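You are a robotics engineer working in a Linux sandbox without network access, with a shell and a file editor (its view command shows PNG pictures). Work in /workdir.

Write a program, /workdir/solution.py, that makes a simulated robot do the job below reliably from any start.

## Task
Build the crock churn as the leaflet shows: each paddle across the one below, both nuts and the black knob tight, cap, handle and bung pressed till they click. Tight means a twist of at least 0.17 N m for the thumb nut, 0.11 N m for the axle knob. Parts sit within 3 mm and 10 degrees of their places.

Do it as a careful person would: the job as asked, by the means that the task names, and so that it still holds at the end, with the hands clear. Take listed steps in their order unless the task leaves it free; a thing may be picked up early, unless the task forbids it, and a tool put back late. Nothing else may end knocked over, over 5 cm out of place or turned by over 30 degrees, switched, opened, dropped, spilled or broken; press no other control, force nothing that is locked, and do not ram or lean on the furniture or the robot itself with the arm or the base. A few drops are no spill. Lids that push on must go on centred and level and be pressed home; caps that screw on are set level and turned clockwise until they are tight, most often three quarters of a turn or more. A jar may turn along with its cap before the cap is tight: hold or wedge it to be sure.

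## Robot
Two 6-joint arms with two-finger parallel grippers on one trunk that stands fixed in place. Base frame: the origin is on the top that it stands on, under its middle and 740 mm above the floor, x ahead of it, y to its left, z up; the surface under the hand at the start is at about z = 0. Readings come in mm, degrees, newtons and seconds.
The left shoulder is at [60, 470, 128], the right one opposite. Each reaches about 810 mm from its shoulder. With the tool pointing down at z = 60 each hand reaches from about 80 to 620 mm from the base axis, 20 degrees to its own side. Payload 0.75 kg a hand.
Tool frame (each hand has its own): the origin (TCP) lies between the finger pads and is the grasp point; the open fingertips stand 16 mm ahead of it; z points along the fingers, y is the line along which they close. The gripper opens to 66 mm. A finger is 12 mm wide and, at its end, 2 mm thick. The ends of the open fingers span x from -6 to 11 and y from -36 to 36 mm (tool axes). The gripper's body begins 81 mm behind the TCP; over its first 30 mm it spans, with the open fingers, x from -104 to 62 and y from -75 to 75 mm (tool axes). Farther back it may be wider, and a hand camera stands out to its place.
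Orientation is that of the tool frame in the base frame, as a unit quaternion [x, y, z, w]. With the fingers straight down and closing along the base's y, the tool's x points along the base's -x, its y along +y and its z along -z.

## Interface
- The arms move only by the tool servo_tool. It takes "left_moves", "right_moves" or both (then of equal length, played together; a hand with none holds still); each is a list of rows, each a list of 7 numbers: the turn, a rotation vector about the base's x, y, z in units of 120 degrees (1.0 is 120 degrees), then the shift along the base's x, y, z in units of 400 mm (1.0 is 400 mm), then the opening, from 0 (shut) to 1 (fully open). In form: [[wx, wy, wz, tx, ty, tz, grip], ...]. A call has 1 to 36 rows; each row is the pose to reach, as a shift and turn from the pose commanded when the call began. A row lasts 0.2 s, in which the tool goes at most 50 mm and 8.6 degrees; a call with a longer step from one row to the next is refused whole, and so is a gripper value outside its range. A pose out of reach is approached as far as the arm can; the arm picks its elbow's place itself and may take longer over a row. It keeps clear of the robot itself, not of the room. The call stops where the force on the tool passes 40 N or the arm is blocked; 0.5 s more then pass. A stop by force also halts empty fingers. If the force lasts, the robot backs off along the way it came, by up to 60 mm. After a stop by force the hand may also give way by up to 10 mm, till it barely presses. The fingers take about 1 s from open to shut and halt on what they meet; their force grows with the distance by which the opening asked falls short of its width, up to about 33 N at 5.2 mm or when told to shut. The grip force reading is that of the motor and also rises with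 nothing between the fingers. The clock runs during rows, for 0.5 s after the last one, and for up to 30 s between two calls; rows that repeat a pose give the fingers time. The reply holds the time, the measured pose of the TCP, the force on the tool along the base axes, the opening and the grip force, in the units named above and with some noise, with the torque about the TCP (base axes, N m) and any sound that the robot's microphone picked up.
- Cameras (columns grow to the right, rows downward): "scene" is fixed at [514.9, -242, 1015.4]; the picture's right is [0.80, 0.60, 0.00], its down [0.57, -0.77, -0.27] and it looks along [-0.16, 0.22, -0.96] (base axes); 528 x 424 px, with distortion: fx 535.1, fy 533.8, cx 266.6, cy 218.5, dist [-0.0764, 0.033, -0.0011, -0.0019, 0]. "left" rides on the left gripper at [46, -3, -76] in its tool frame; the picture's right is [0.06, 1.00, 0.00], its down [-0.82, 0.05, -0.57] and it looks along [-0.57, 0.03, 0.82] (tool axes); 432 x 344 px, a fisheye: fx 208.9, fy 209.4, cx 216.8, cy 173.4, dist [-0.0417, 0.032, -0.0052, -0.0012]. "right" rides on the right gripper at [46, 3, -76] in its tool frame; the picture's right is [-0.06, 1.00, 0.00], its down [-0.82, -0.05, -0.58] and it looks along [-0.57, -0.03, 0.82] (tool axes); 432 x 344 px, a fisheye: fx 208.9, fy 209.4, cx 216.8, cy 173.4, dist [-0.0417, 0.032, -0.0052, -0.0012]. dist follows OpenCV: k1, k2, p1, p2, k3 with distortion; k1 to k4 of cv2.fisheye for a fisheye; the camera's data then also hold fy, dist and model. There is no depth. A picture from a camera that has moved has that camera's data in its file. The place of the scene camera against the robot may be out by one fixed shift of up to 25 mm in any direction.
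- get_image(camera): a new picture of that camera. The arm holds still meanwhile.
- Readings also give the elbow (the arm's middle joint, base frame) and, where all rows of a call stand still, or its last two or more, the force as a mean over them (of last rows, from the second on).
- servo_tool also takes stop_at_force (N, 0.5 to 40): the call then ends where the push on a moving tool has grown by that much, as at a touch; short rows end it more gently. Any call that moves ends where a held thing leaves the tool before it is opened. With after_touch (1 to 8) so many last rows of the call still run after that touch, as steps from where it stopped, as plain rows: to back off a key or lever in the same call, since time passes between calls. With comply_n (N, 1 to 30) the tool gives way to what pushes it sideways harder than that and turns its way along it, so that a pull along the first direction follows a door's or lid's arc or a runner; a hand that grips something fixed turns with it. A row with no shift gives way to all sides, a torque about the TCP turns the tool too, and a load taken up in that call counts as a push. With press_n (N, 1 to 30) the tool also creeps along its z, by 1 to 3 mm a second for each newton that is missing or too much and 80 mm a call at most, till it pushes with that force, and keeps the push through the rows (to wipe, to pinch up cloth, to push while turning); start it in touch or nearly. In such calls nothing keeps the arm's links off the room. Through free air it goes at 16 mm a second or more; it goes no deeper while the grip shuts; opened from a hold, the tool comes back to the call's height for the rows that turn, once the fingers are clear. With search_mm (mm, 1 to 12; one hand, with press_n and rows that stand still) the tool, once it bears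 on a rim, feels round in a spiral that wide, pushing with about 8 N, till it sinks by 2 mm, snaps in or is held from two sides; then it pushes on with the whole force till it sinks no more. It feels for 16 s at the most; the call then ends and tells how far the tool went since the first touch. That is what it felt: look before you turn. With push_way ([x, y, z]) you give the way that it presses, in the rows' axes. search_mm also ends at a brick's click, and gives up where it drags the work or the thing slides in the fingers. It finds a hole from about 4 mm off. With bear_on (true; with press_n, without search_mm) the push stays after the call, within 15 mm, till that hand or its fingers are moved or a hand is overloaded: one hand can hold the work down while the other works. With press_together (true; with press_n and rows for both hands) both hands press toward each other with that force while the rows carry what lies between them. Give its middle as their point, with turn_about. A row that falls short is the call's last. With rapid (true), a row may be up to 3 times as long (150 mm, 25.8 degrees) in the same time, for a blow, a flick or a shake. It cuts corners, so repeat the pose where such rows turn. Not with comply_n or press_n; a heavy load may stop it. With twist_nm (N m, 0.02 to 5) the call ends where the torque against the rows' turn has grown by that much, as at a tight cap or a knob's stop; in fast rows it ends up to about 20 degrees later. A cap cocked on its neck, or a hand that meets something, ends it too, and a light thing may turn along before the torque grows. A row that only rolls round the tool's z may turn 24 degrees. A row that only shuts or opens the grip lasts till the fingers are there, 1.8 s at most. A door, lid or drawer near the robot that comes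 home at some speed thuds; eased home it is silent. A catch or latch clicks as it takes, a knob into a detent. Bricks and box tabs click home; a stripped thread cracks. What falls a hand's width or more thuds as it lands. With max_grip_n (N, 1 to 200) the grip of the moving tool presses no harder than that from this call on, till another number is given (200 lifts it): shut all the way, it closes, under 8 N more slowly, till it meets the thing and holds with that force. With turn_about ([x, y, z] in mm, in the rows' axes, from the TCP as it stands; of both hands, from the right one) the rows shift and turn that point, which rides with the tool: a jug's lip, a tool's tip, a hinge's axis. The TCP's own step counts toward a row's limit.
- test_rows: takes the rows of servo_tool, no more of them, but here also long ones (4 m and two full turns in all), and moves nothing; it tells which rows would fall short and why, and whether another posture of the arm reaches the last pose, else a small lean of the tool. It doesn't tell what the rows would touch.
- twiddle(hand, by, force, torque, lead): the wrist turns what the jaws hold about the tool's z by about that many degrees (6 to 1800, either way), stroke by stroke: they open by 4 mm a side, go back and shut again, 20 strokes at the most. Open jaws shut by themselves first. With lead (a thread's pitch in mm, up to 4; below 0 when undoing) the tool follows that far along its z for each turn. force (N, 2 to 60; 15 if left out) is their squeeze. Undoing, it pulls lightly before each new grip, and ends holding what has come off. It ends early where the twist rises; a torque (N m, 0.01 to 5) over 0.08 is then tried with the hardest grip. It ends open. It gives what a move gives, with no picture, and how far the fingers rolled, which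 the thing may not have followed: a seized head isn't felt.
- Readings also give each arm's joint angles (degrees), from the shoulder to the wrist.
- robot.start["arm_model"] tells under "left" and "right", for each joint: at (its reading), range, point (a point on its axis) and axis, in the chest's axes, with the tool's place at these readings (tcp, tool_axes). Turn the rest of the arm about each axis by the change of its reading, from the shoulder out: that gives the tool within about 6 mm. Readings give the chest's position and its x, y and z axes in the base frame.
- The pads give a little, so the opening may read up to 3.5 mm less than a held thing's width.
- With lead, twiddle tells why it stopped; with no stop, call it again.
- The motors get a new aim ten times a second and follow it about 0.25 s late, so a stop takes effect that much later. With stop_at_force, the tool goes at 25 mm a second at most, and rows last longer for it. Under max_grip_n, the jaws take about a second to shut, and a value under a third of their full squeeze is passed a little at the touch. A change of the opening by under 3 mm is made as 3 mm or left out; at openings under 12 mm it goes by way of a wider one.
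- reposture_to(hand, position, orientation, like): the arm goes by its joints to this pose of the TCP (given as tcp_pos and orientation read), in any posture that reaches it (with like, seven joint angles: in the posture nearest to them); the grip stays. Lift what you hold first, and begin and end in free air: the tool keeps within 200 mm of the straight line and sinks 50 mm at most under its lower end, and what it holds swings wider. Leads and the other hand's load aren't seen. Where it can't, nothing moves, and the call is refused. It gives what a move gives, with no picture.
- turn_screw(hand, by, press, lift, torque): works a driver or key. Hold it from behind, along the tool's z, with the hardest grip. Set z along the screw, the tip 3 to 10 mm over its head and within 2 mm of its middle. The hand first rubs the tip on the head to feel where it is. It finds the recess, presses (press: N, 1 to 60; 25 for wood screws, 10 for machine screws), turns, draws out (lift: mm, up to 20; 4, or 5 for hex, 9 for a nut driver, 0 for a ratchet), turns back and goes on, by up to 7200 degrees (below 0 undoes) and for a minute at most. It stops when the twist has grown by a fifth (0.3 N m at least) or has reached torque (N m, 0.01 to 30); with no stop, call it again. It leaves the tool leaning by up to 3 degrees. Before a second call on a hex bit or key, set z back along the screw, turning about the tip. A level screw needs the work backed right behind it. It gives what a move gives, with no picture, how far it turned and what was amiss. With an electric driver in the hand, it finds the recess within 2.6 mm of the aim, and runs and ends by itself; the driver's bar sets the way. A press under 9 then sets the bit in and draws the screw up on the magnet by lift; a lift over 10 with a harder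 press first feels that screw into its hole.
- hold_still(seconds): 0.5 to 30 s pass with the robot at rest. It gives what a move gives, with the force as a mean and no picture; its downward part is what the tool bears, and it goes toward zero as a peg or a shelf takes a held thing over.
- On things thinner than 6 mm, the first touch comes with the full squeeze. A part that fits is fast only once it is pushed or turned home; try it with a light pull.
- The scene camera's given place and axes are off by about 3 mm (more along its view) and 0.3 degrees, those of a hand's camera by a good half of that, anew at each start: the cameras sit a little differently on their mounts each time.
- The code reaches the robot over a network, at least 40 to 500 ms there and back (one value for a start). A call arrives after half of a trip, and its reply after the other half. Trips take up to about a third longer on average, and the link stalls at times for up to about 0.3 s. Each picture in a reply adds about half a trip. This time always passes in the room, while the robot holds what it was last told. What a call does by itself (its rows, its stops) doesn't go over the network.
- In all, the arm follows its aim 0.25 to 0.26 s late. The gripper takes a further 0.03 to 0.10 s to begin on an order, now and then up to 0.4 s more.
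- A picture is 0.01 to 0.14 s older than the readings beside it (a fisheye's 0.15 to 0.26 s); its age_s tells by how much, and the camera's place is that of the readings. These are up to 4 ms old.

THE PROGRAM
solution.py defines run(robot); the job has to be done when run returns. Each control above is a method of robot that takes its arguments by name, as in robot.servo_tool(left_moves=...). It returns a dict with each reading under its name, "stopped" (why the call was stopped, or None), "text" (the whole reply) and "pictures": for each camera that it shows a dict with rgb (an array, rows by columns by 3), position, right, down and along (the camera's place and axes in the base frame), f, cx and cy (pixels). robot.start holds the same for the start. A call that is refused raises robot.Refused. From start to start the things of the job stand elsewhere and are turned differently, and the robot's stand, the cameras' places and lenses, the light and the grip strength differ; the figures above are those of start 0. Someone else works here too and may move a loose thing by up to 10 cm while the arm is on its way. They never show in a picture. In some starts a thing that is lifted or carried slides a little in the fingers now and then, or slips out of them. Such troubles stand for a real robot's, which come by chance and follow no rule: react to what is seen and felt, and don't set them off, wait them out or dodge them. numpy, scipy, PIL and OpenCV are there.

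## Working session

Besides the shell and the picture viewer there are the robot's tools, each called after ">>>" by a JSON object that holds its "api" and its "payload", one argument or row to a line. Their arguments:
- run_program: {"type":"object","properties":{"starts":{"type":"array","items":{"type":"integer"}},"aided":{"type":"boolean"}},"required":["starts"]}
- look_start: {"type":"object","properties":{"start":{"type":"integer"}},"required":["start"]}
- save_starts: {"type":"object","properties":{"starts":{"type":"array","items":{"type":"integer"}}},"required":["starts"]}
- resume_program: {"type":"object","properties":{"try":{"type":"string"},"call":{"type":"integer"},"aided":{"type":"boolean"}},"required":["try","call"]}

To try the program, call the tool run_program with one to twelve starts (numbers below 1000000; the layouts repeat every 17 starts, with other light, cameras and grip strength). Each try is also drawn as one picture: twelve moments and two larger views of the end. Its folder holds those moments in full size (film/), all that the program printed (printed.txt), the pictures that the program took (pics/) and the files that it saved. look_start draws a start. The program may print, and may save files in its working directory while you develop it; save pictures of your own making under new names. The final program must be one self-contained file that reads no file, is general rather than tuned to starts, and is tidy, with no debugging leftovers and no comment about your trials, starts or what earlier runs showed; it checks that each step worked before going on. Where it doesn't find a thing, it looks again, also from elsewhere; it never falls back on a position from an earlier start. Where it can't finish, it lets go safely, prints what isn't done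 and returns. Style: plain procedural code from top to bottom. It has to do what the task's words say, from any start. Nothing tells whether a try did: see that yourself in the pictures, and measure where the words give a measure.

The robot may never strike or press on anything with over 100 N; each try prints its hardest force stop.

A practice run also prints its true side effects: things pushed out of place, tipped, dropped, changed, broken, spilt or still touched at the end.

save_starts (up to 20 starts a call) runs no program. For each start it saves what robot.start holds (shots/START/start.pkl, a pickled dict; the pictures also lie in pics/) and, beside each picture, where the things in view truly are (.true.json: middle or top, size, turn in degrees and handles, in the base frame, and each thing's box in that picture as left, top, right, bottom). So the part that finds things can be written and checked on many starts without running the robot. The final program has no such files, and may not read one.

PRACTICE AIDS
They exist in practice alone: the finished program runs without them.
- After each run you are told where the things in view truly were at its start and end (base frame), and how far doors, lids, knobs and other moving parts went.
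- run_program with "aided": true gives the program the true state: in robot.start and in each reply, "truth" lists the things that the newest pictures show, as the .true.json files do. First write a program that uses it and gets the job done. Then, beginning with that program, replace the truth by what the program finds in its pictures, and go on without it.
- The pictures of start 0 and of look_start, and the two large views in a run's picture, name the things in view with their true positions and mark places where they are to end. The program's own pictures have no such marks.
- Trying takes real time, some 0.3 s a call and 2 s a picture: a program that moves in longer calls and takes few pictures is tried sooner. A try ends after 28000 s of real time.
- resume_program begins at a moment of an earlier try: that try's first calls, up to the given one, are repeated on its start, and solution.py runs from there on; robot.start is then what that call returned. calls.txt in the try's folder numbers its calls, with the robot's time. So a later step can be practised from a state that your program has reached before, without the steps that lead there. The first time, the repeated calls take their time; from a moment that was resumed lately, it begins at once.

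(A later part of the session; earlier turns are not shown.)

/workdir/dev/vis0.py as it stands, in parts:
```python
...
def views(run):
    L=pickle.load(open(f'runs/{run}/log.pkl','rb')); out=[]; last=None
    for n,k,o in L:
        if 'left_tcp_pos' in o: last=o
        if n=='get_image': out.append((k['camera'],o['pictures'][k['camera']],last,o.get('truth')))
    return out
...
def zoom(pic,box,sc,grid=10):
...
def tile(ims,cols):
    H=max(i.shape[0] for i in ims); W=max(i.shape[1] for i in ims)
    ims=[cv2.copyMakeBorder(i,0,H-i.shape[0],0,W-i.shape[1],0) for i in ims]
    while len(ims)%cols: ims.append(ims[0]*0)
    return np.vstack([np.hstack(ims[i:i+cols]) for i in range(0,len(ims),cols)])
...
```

View /workdir/pics/m0.png

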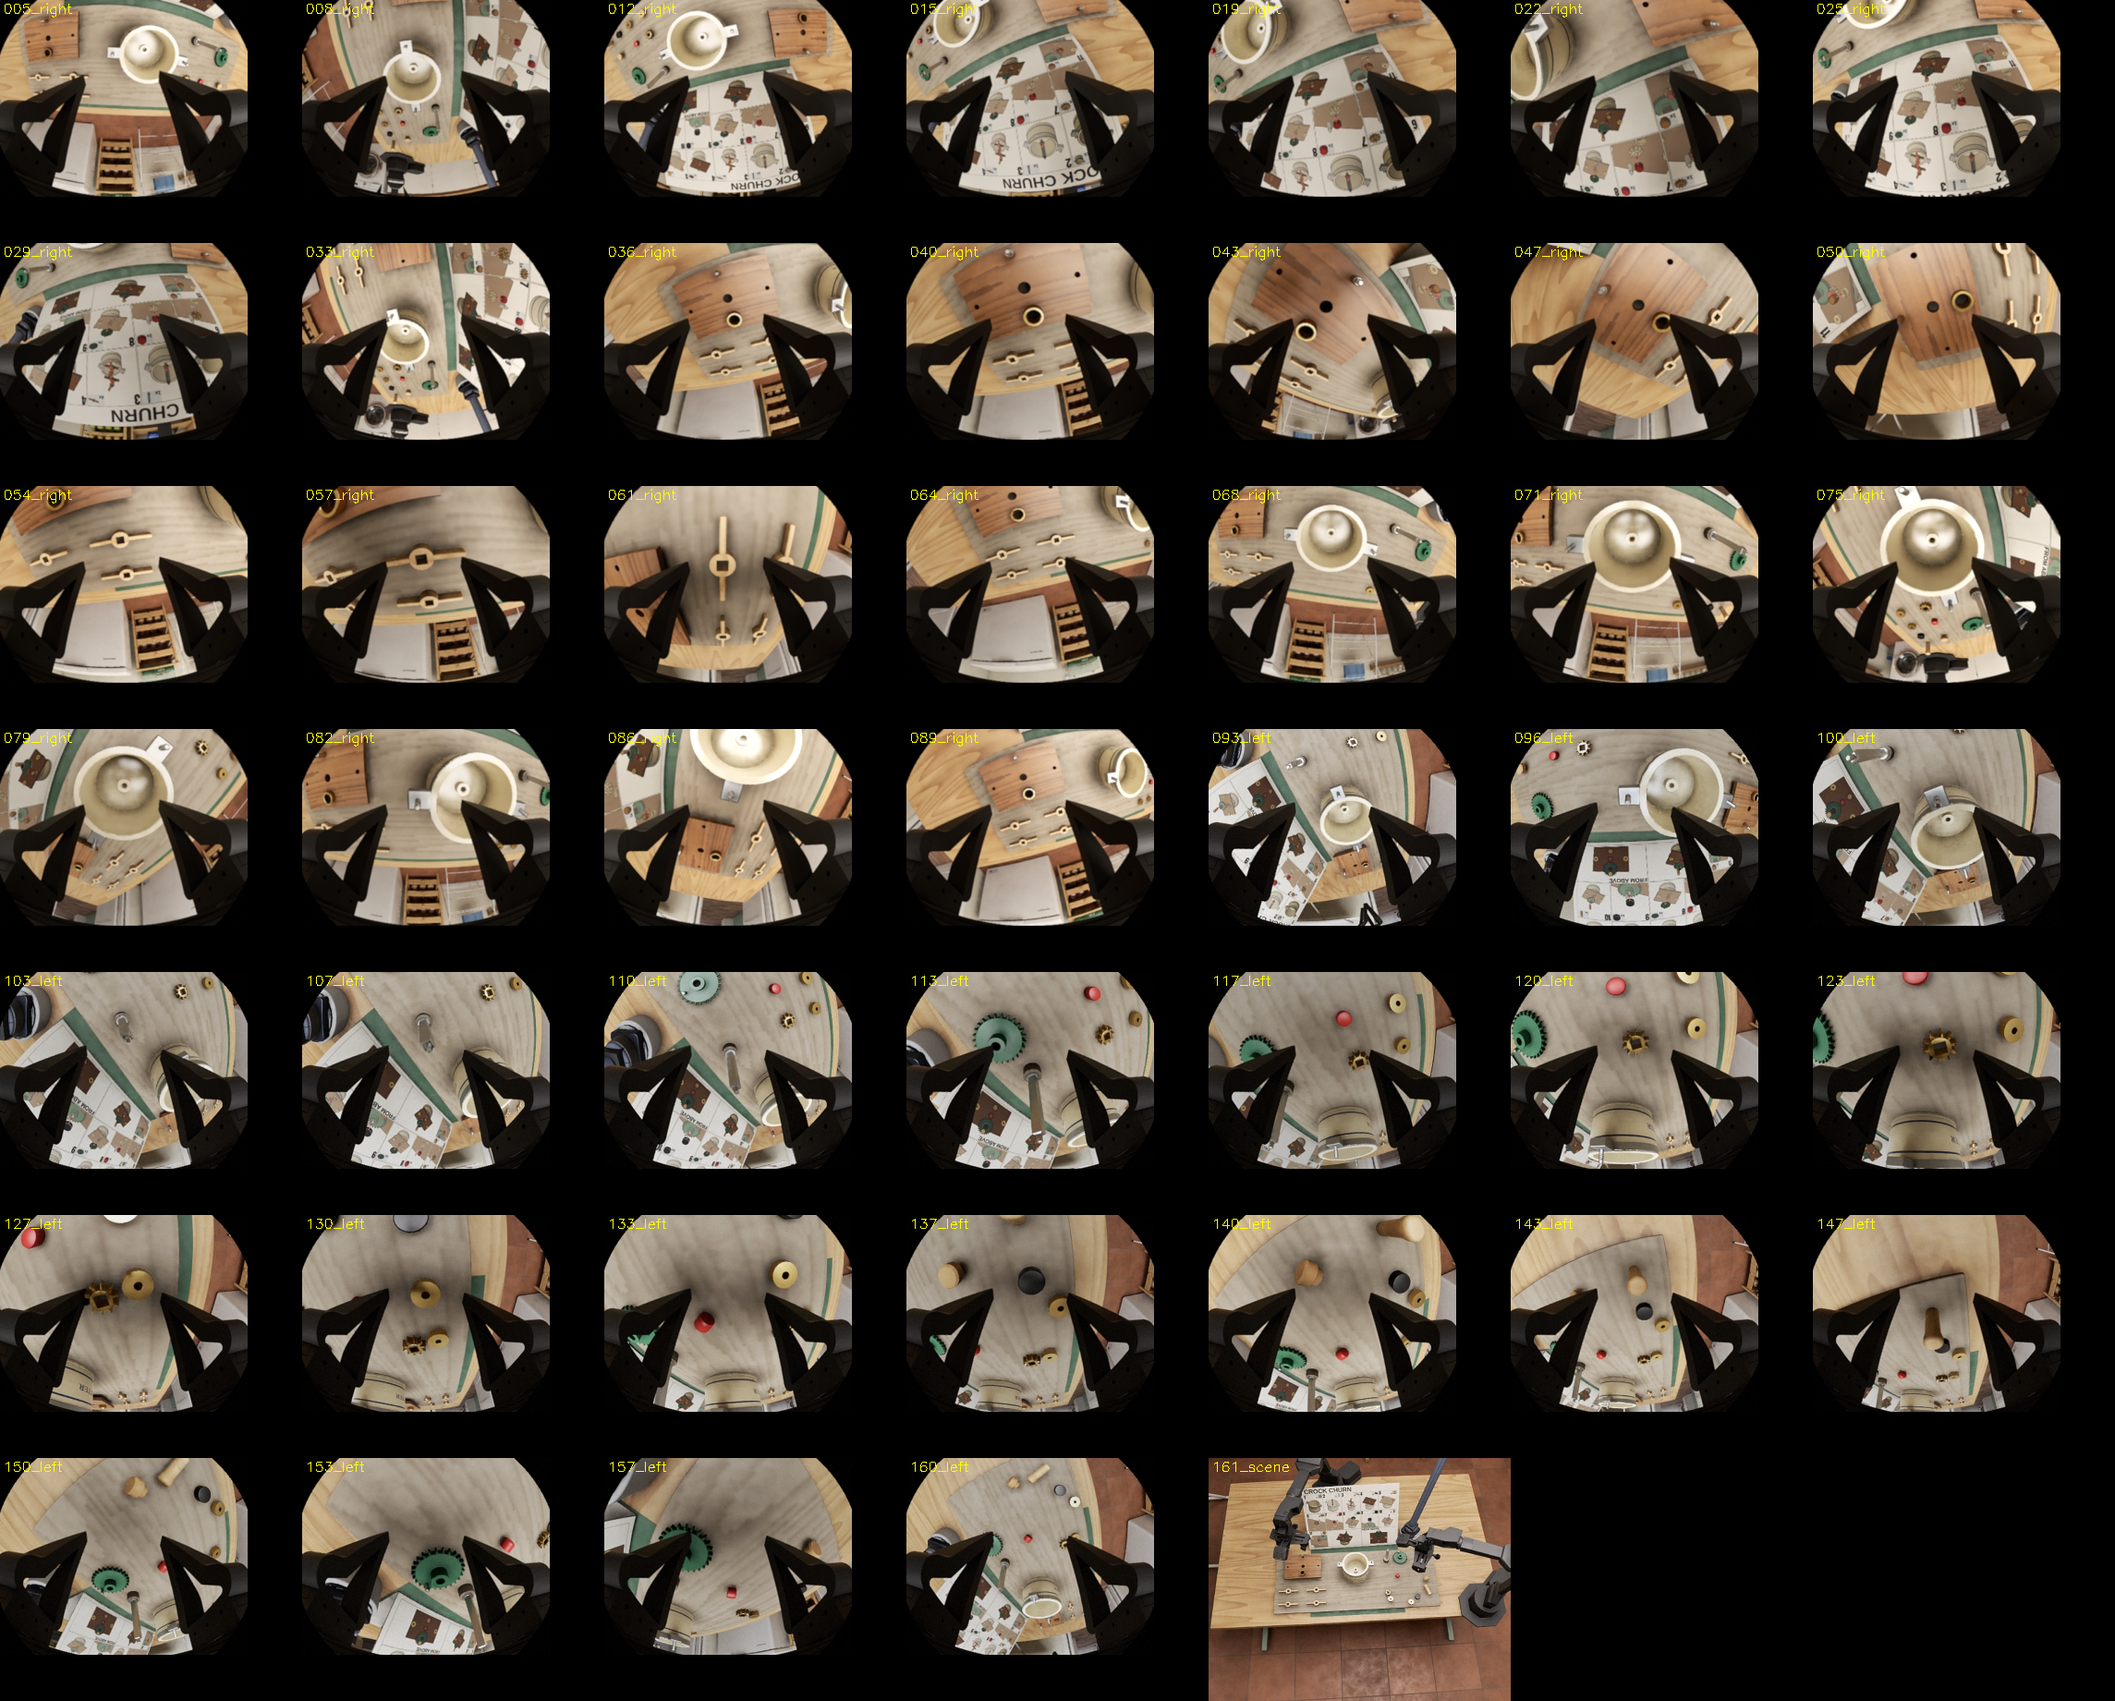

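View /workdir/pics/m1.png

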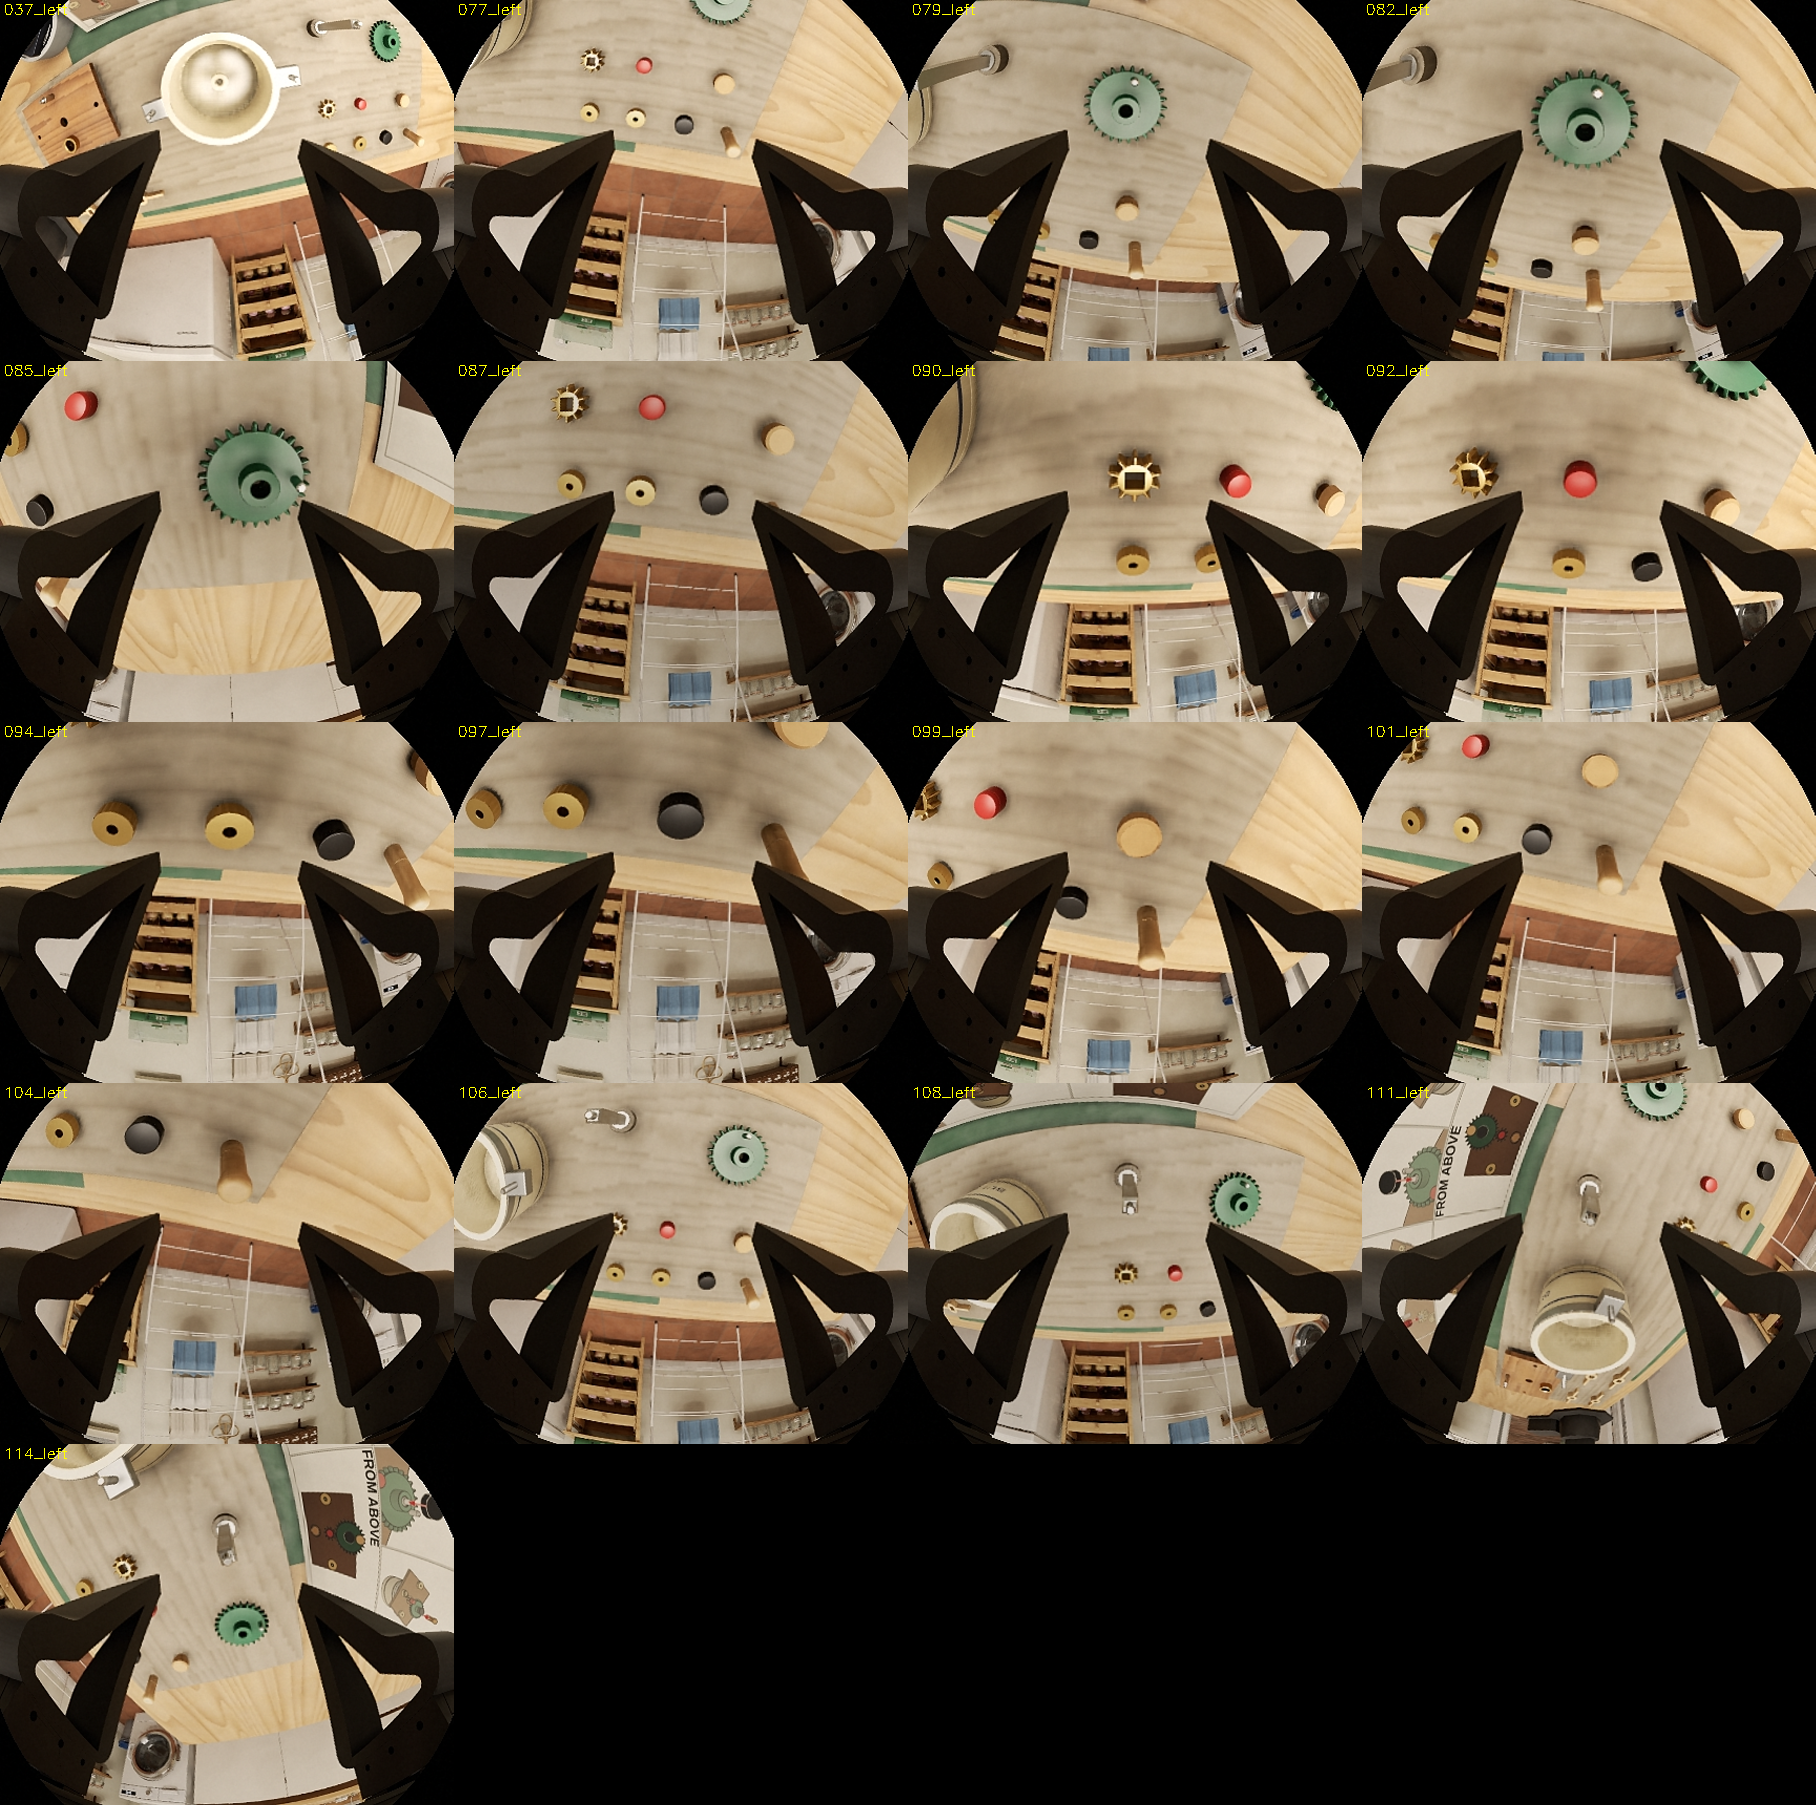

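```bash
cd /workdir && cat > dev/t.py <<'E'
exec(open('dev/vis0.py').read())
V=views('007_start0')
for i,v in enumerate(V): print(i,v[0],np.round(v[1]['position']),end=' | ')
ims=[]
def z(i,c,h=40,sc=5): 
    box=(c[0]-h,c[1]-h,c[0]+h,c[1]+h); ims.append(zoom(V[i][1],box,sc))
n=len(V)
z(n-16+6,(216,112),32,7); z(n-16+5,(216,112),32,7); z(n-16+7,(218,100),32,7); z(n-16+8,(216,90),32,7)
z(n-16+2,(212,116),56,4); z(n-16+3,(242,108),56,4); z(n-16+9,(220,106),32,7); z(n-16+10,(210,140),32,7)
z(n-16+13,(210,104),32,7); z(n-16+14,(216,112),32,7); z(n-16+12,(146,45),32,7); z(n-16+9,(228,204),40,5.6)
cv2.imwrite('pics/a.png',tile(ims,4))
print(V[5][1].keys(), V[5][1]['right'],V[5][1]['position'])
print(V[-1][3][:3])
E
python3 dev/t.py
```

```text
0 scene [ 515. -242. 1015.] | 1 left [264.  68. 304.] | 2 left [268.  71. 225.] | 3 left [323.  63. 225.] | 4 left [325.   3. 227.] | 5 left [267.  71. 227.] | 6 left [247.  15. 227.] | 7 left [300. -16. 227.] | 8 left [264.  71. 227.] | 9 left [234. 113. 209.] | 10 left [288.  43. 253.] | 11 left [266. 101. 214.] | 12 left [244.  56. 216.] | 13 left [266.  66. 307.] | 14 right [201. -95. 287.] | 15 right [210. -87. 279.] | 16 right [184. -84. 282.] | 17 right [222. -99. 281.] | 18 right [194. -88. 278.] | 19 right [194. -88. 278.] | 20 right [ 124. -346.  280.] | 21 right [  72. -205.  198.] | 22 right [  90. -205.  150.] | 23 right [  71. -149.  154.] | 24 right [ 141. -141.  169.] | 25 right [ 154. -248.  220.] | 26 right [ 184. -261.  121.] | 27 right [ 151. -169.  233.] | 28 left [448. 195. 267.] | 29 left [412. 269. 195.] | 30 left [411. 267. 150.] | 31 left [434. 200. 142.] | 32 left [472. 160. 176.] | 33 left [396. 125. 128.] | 34 left [438. 168. 126.] | 35 left [475. 128. 108.] | 36 left [516. 168. 114.] | 37 left [497. 220. 135.]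 | 38 left [519. 203. 179.] | 39 left [548. 203. 150.] | 40 left [393. 203. 250.] | 41 left [319. 199. 236.] | 42 left [371. 215. 239.] | 43 left [313. 148. 238.] | dict_keys(['position', 'right', 'down', 'along', 'f', 'cx', 'cy', 'fy', 'dist', 'model', 'age_s', 'rgb']) [ 0.8556  0.5176 -0.0044] [266.6  71.2 227.1]
[{'name': 'churn crock', 'centre': [290.0, 31.0, 62.0], 'size': [162.0, 116.0, 104.0], 'yaw': 46.0, 'tilt': 0, 'foot_top_z': [10.0, 114.0]}, {'name': 'dasher shaft', 'centre': [355.0, 170.0, 64.0], 'size': [18.0, 18.0, 108.0], 'yaw': 46.0, 'tilt': 0, 'foot_top_z': [10.0, 118.0]}, {'name': 'churn paddle', 'centre': [139.0, -247.0, 17.0], 'size': [88.0, 24.0, 13.0], 'yaw': 46.0, 'tilt': 0, 'foot_top_z': [10.0, 23.0]}]
```

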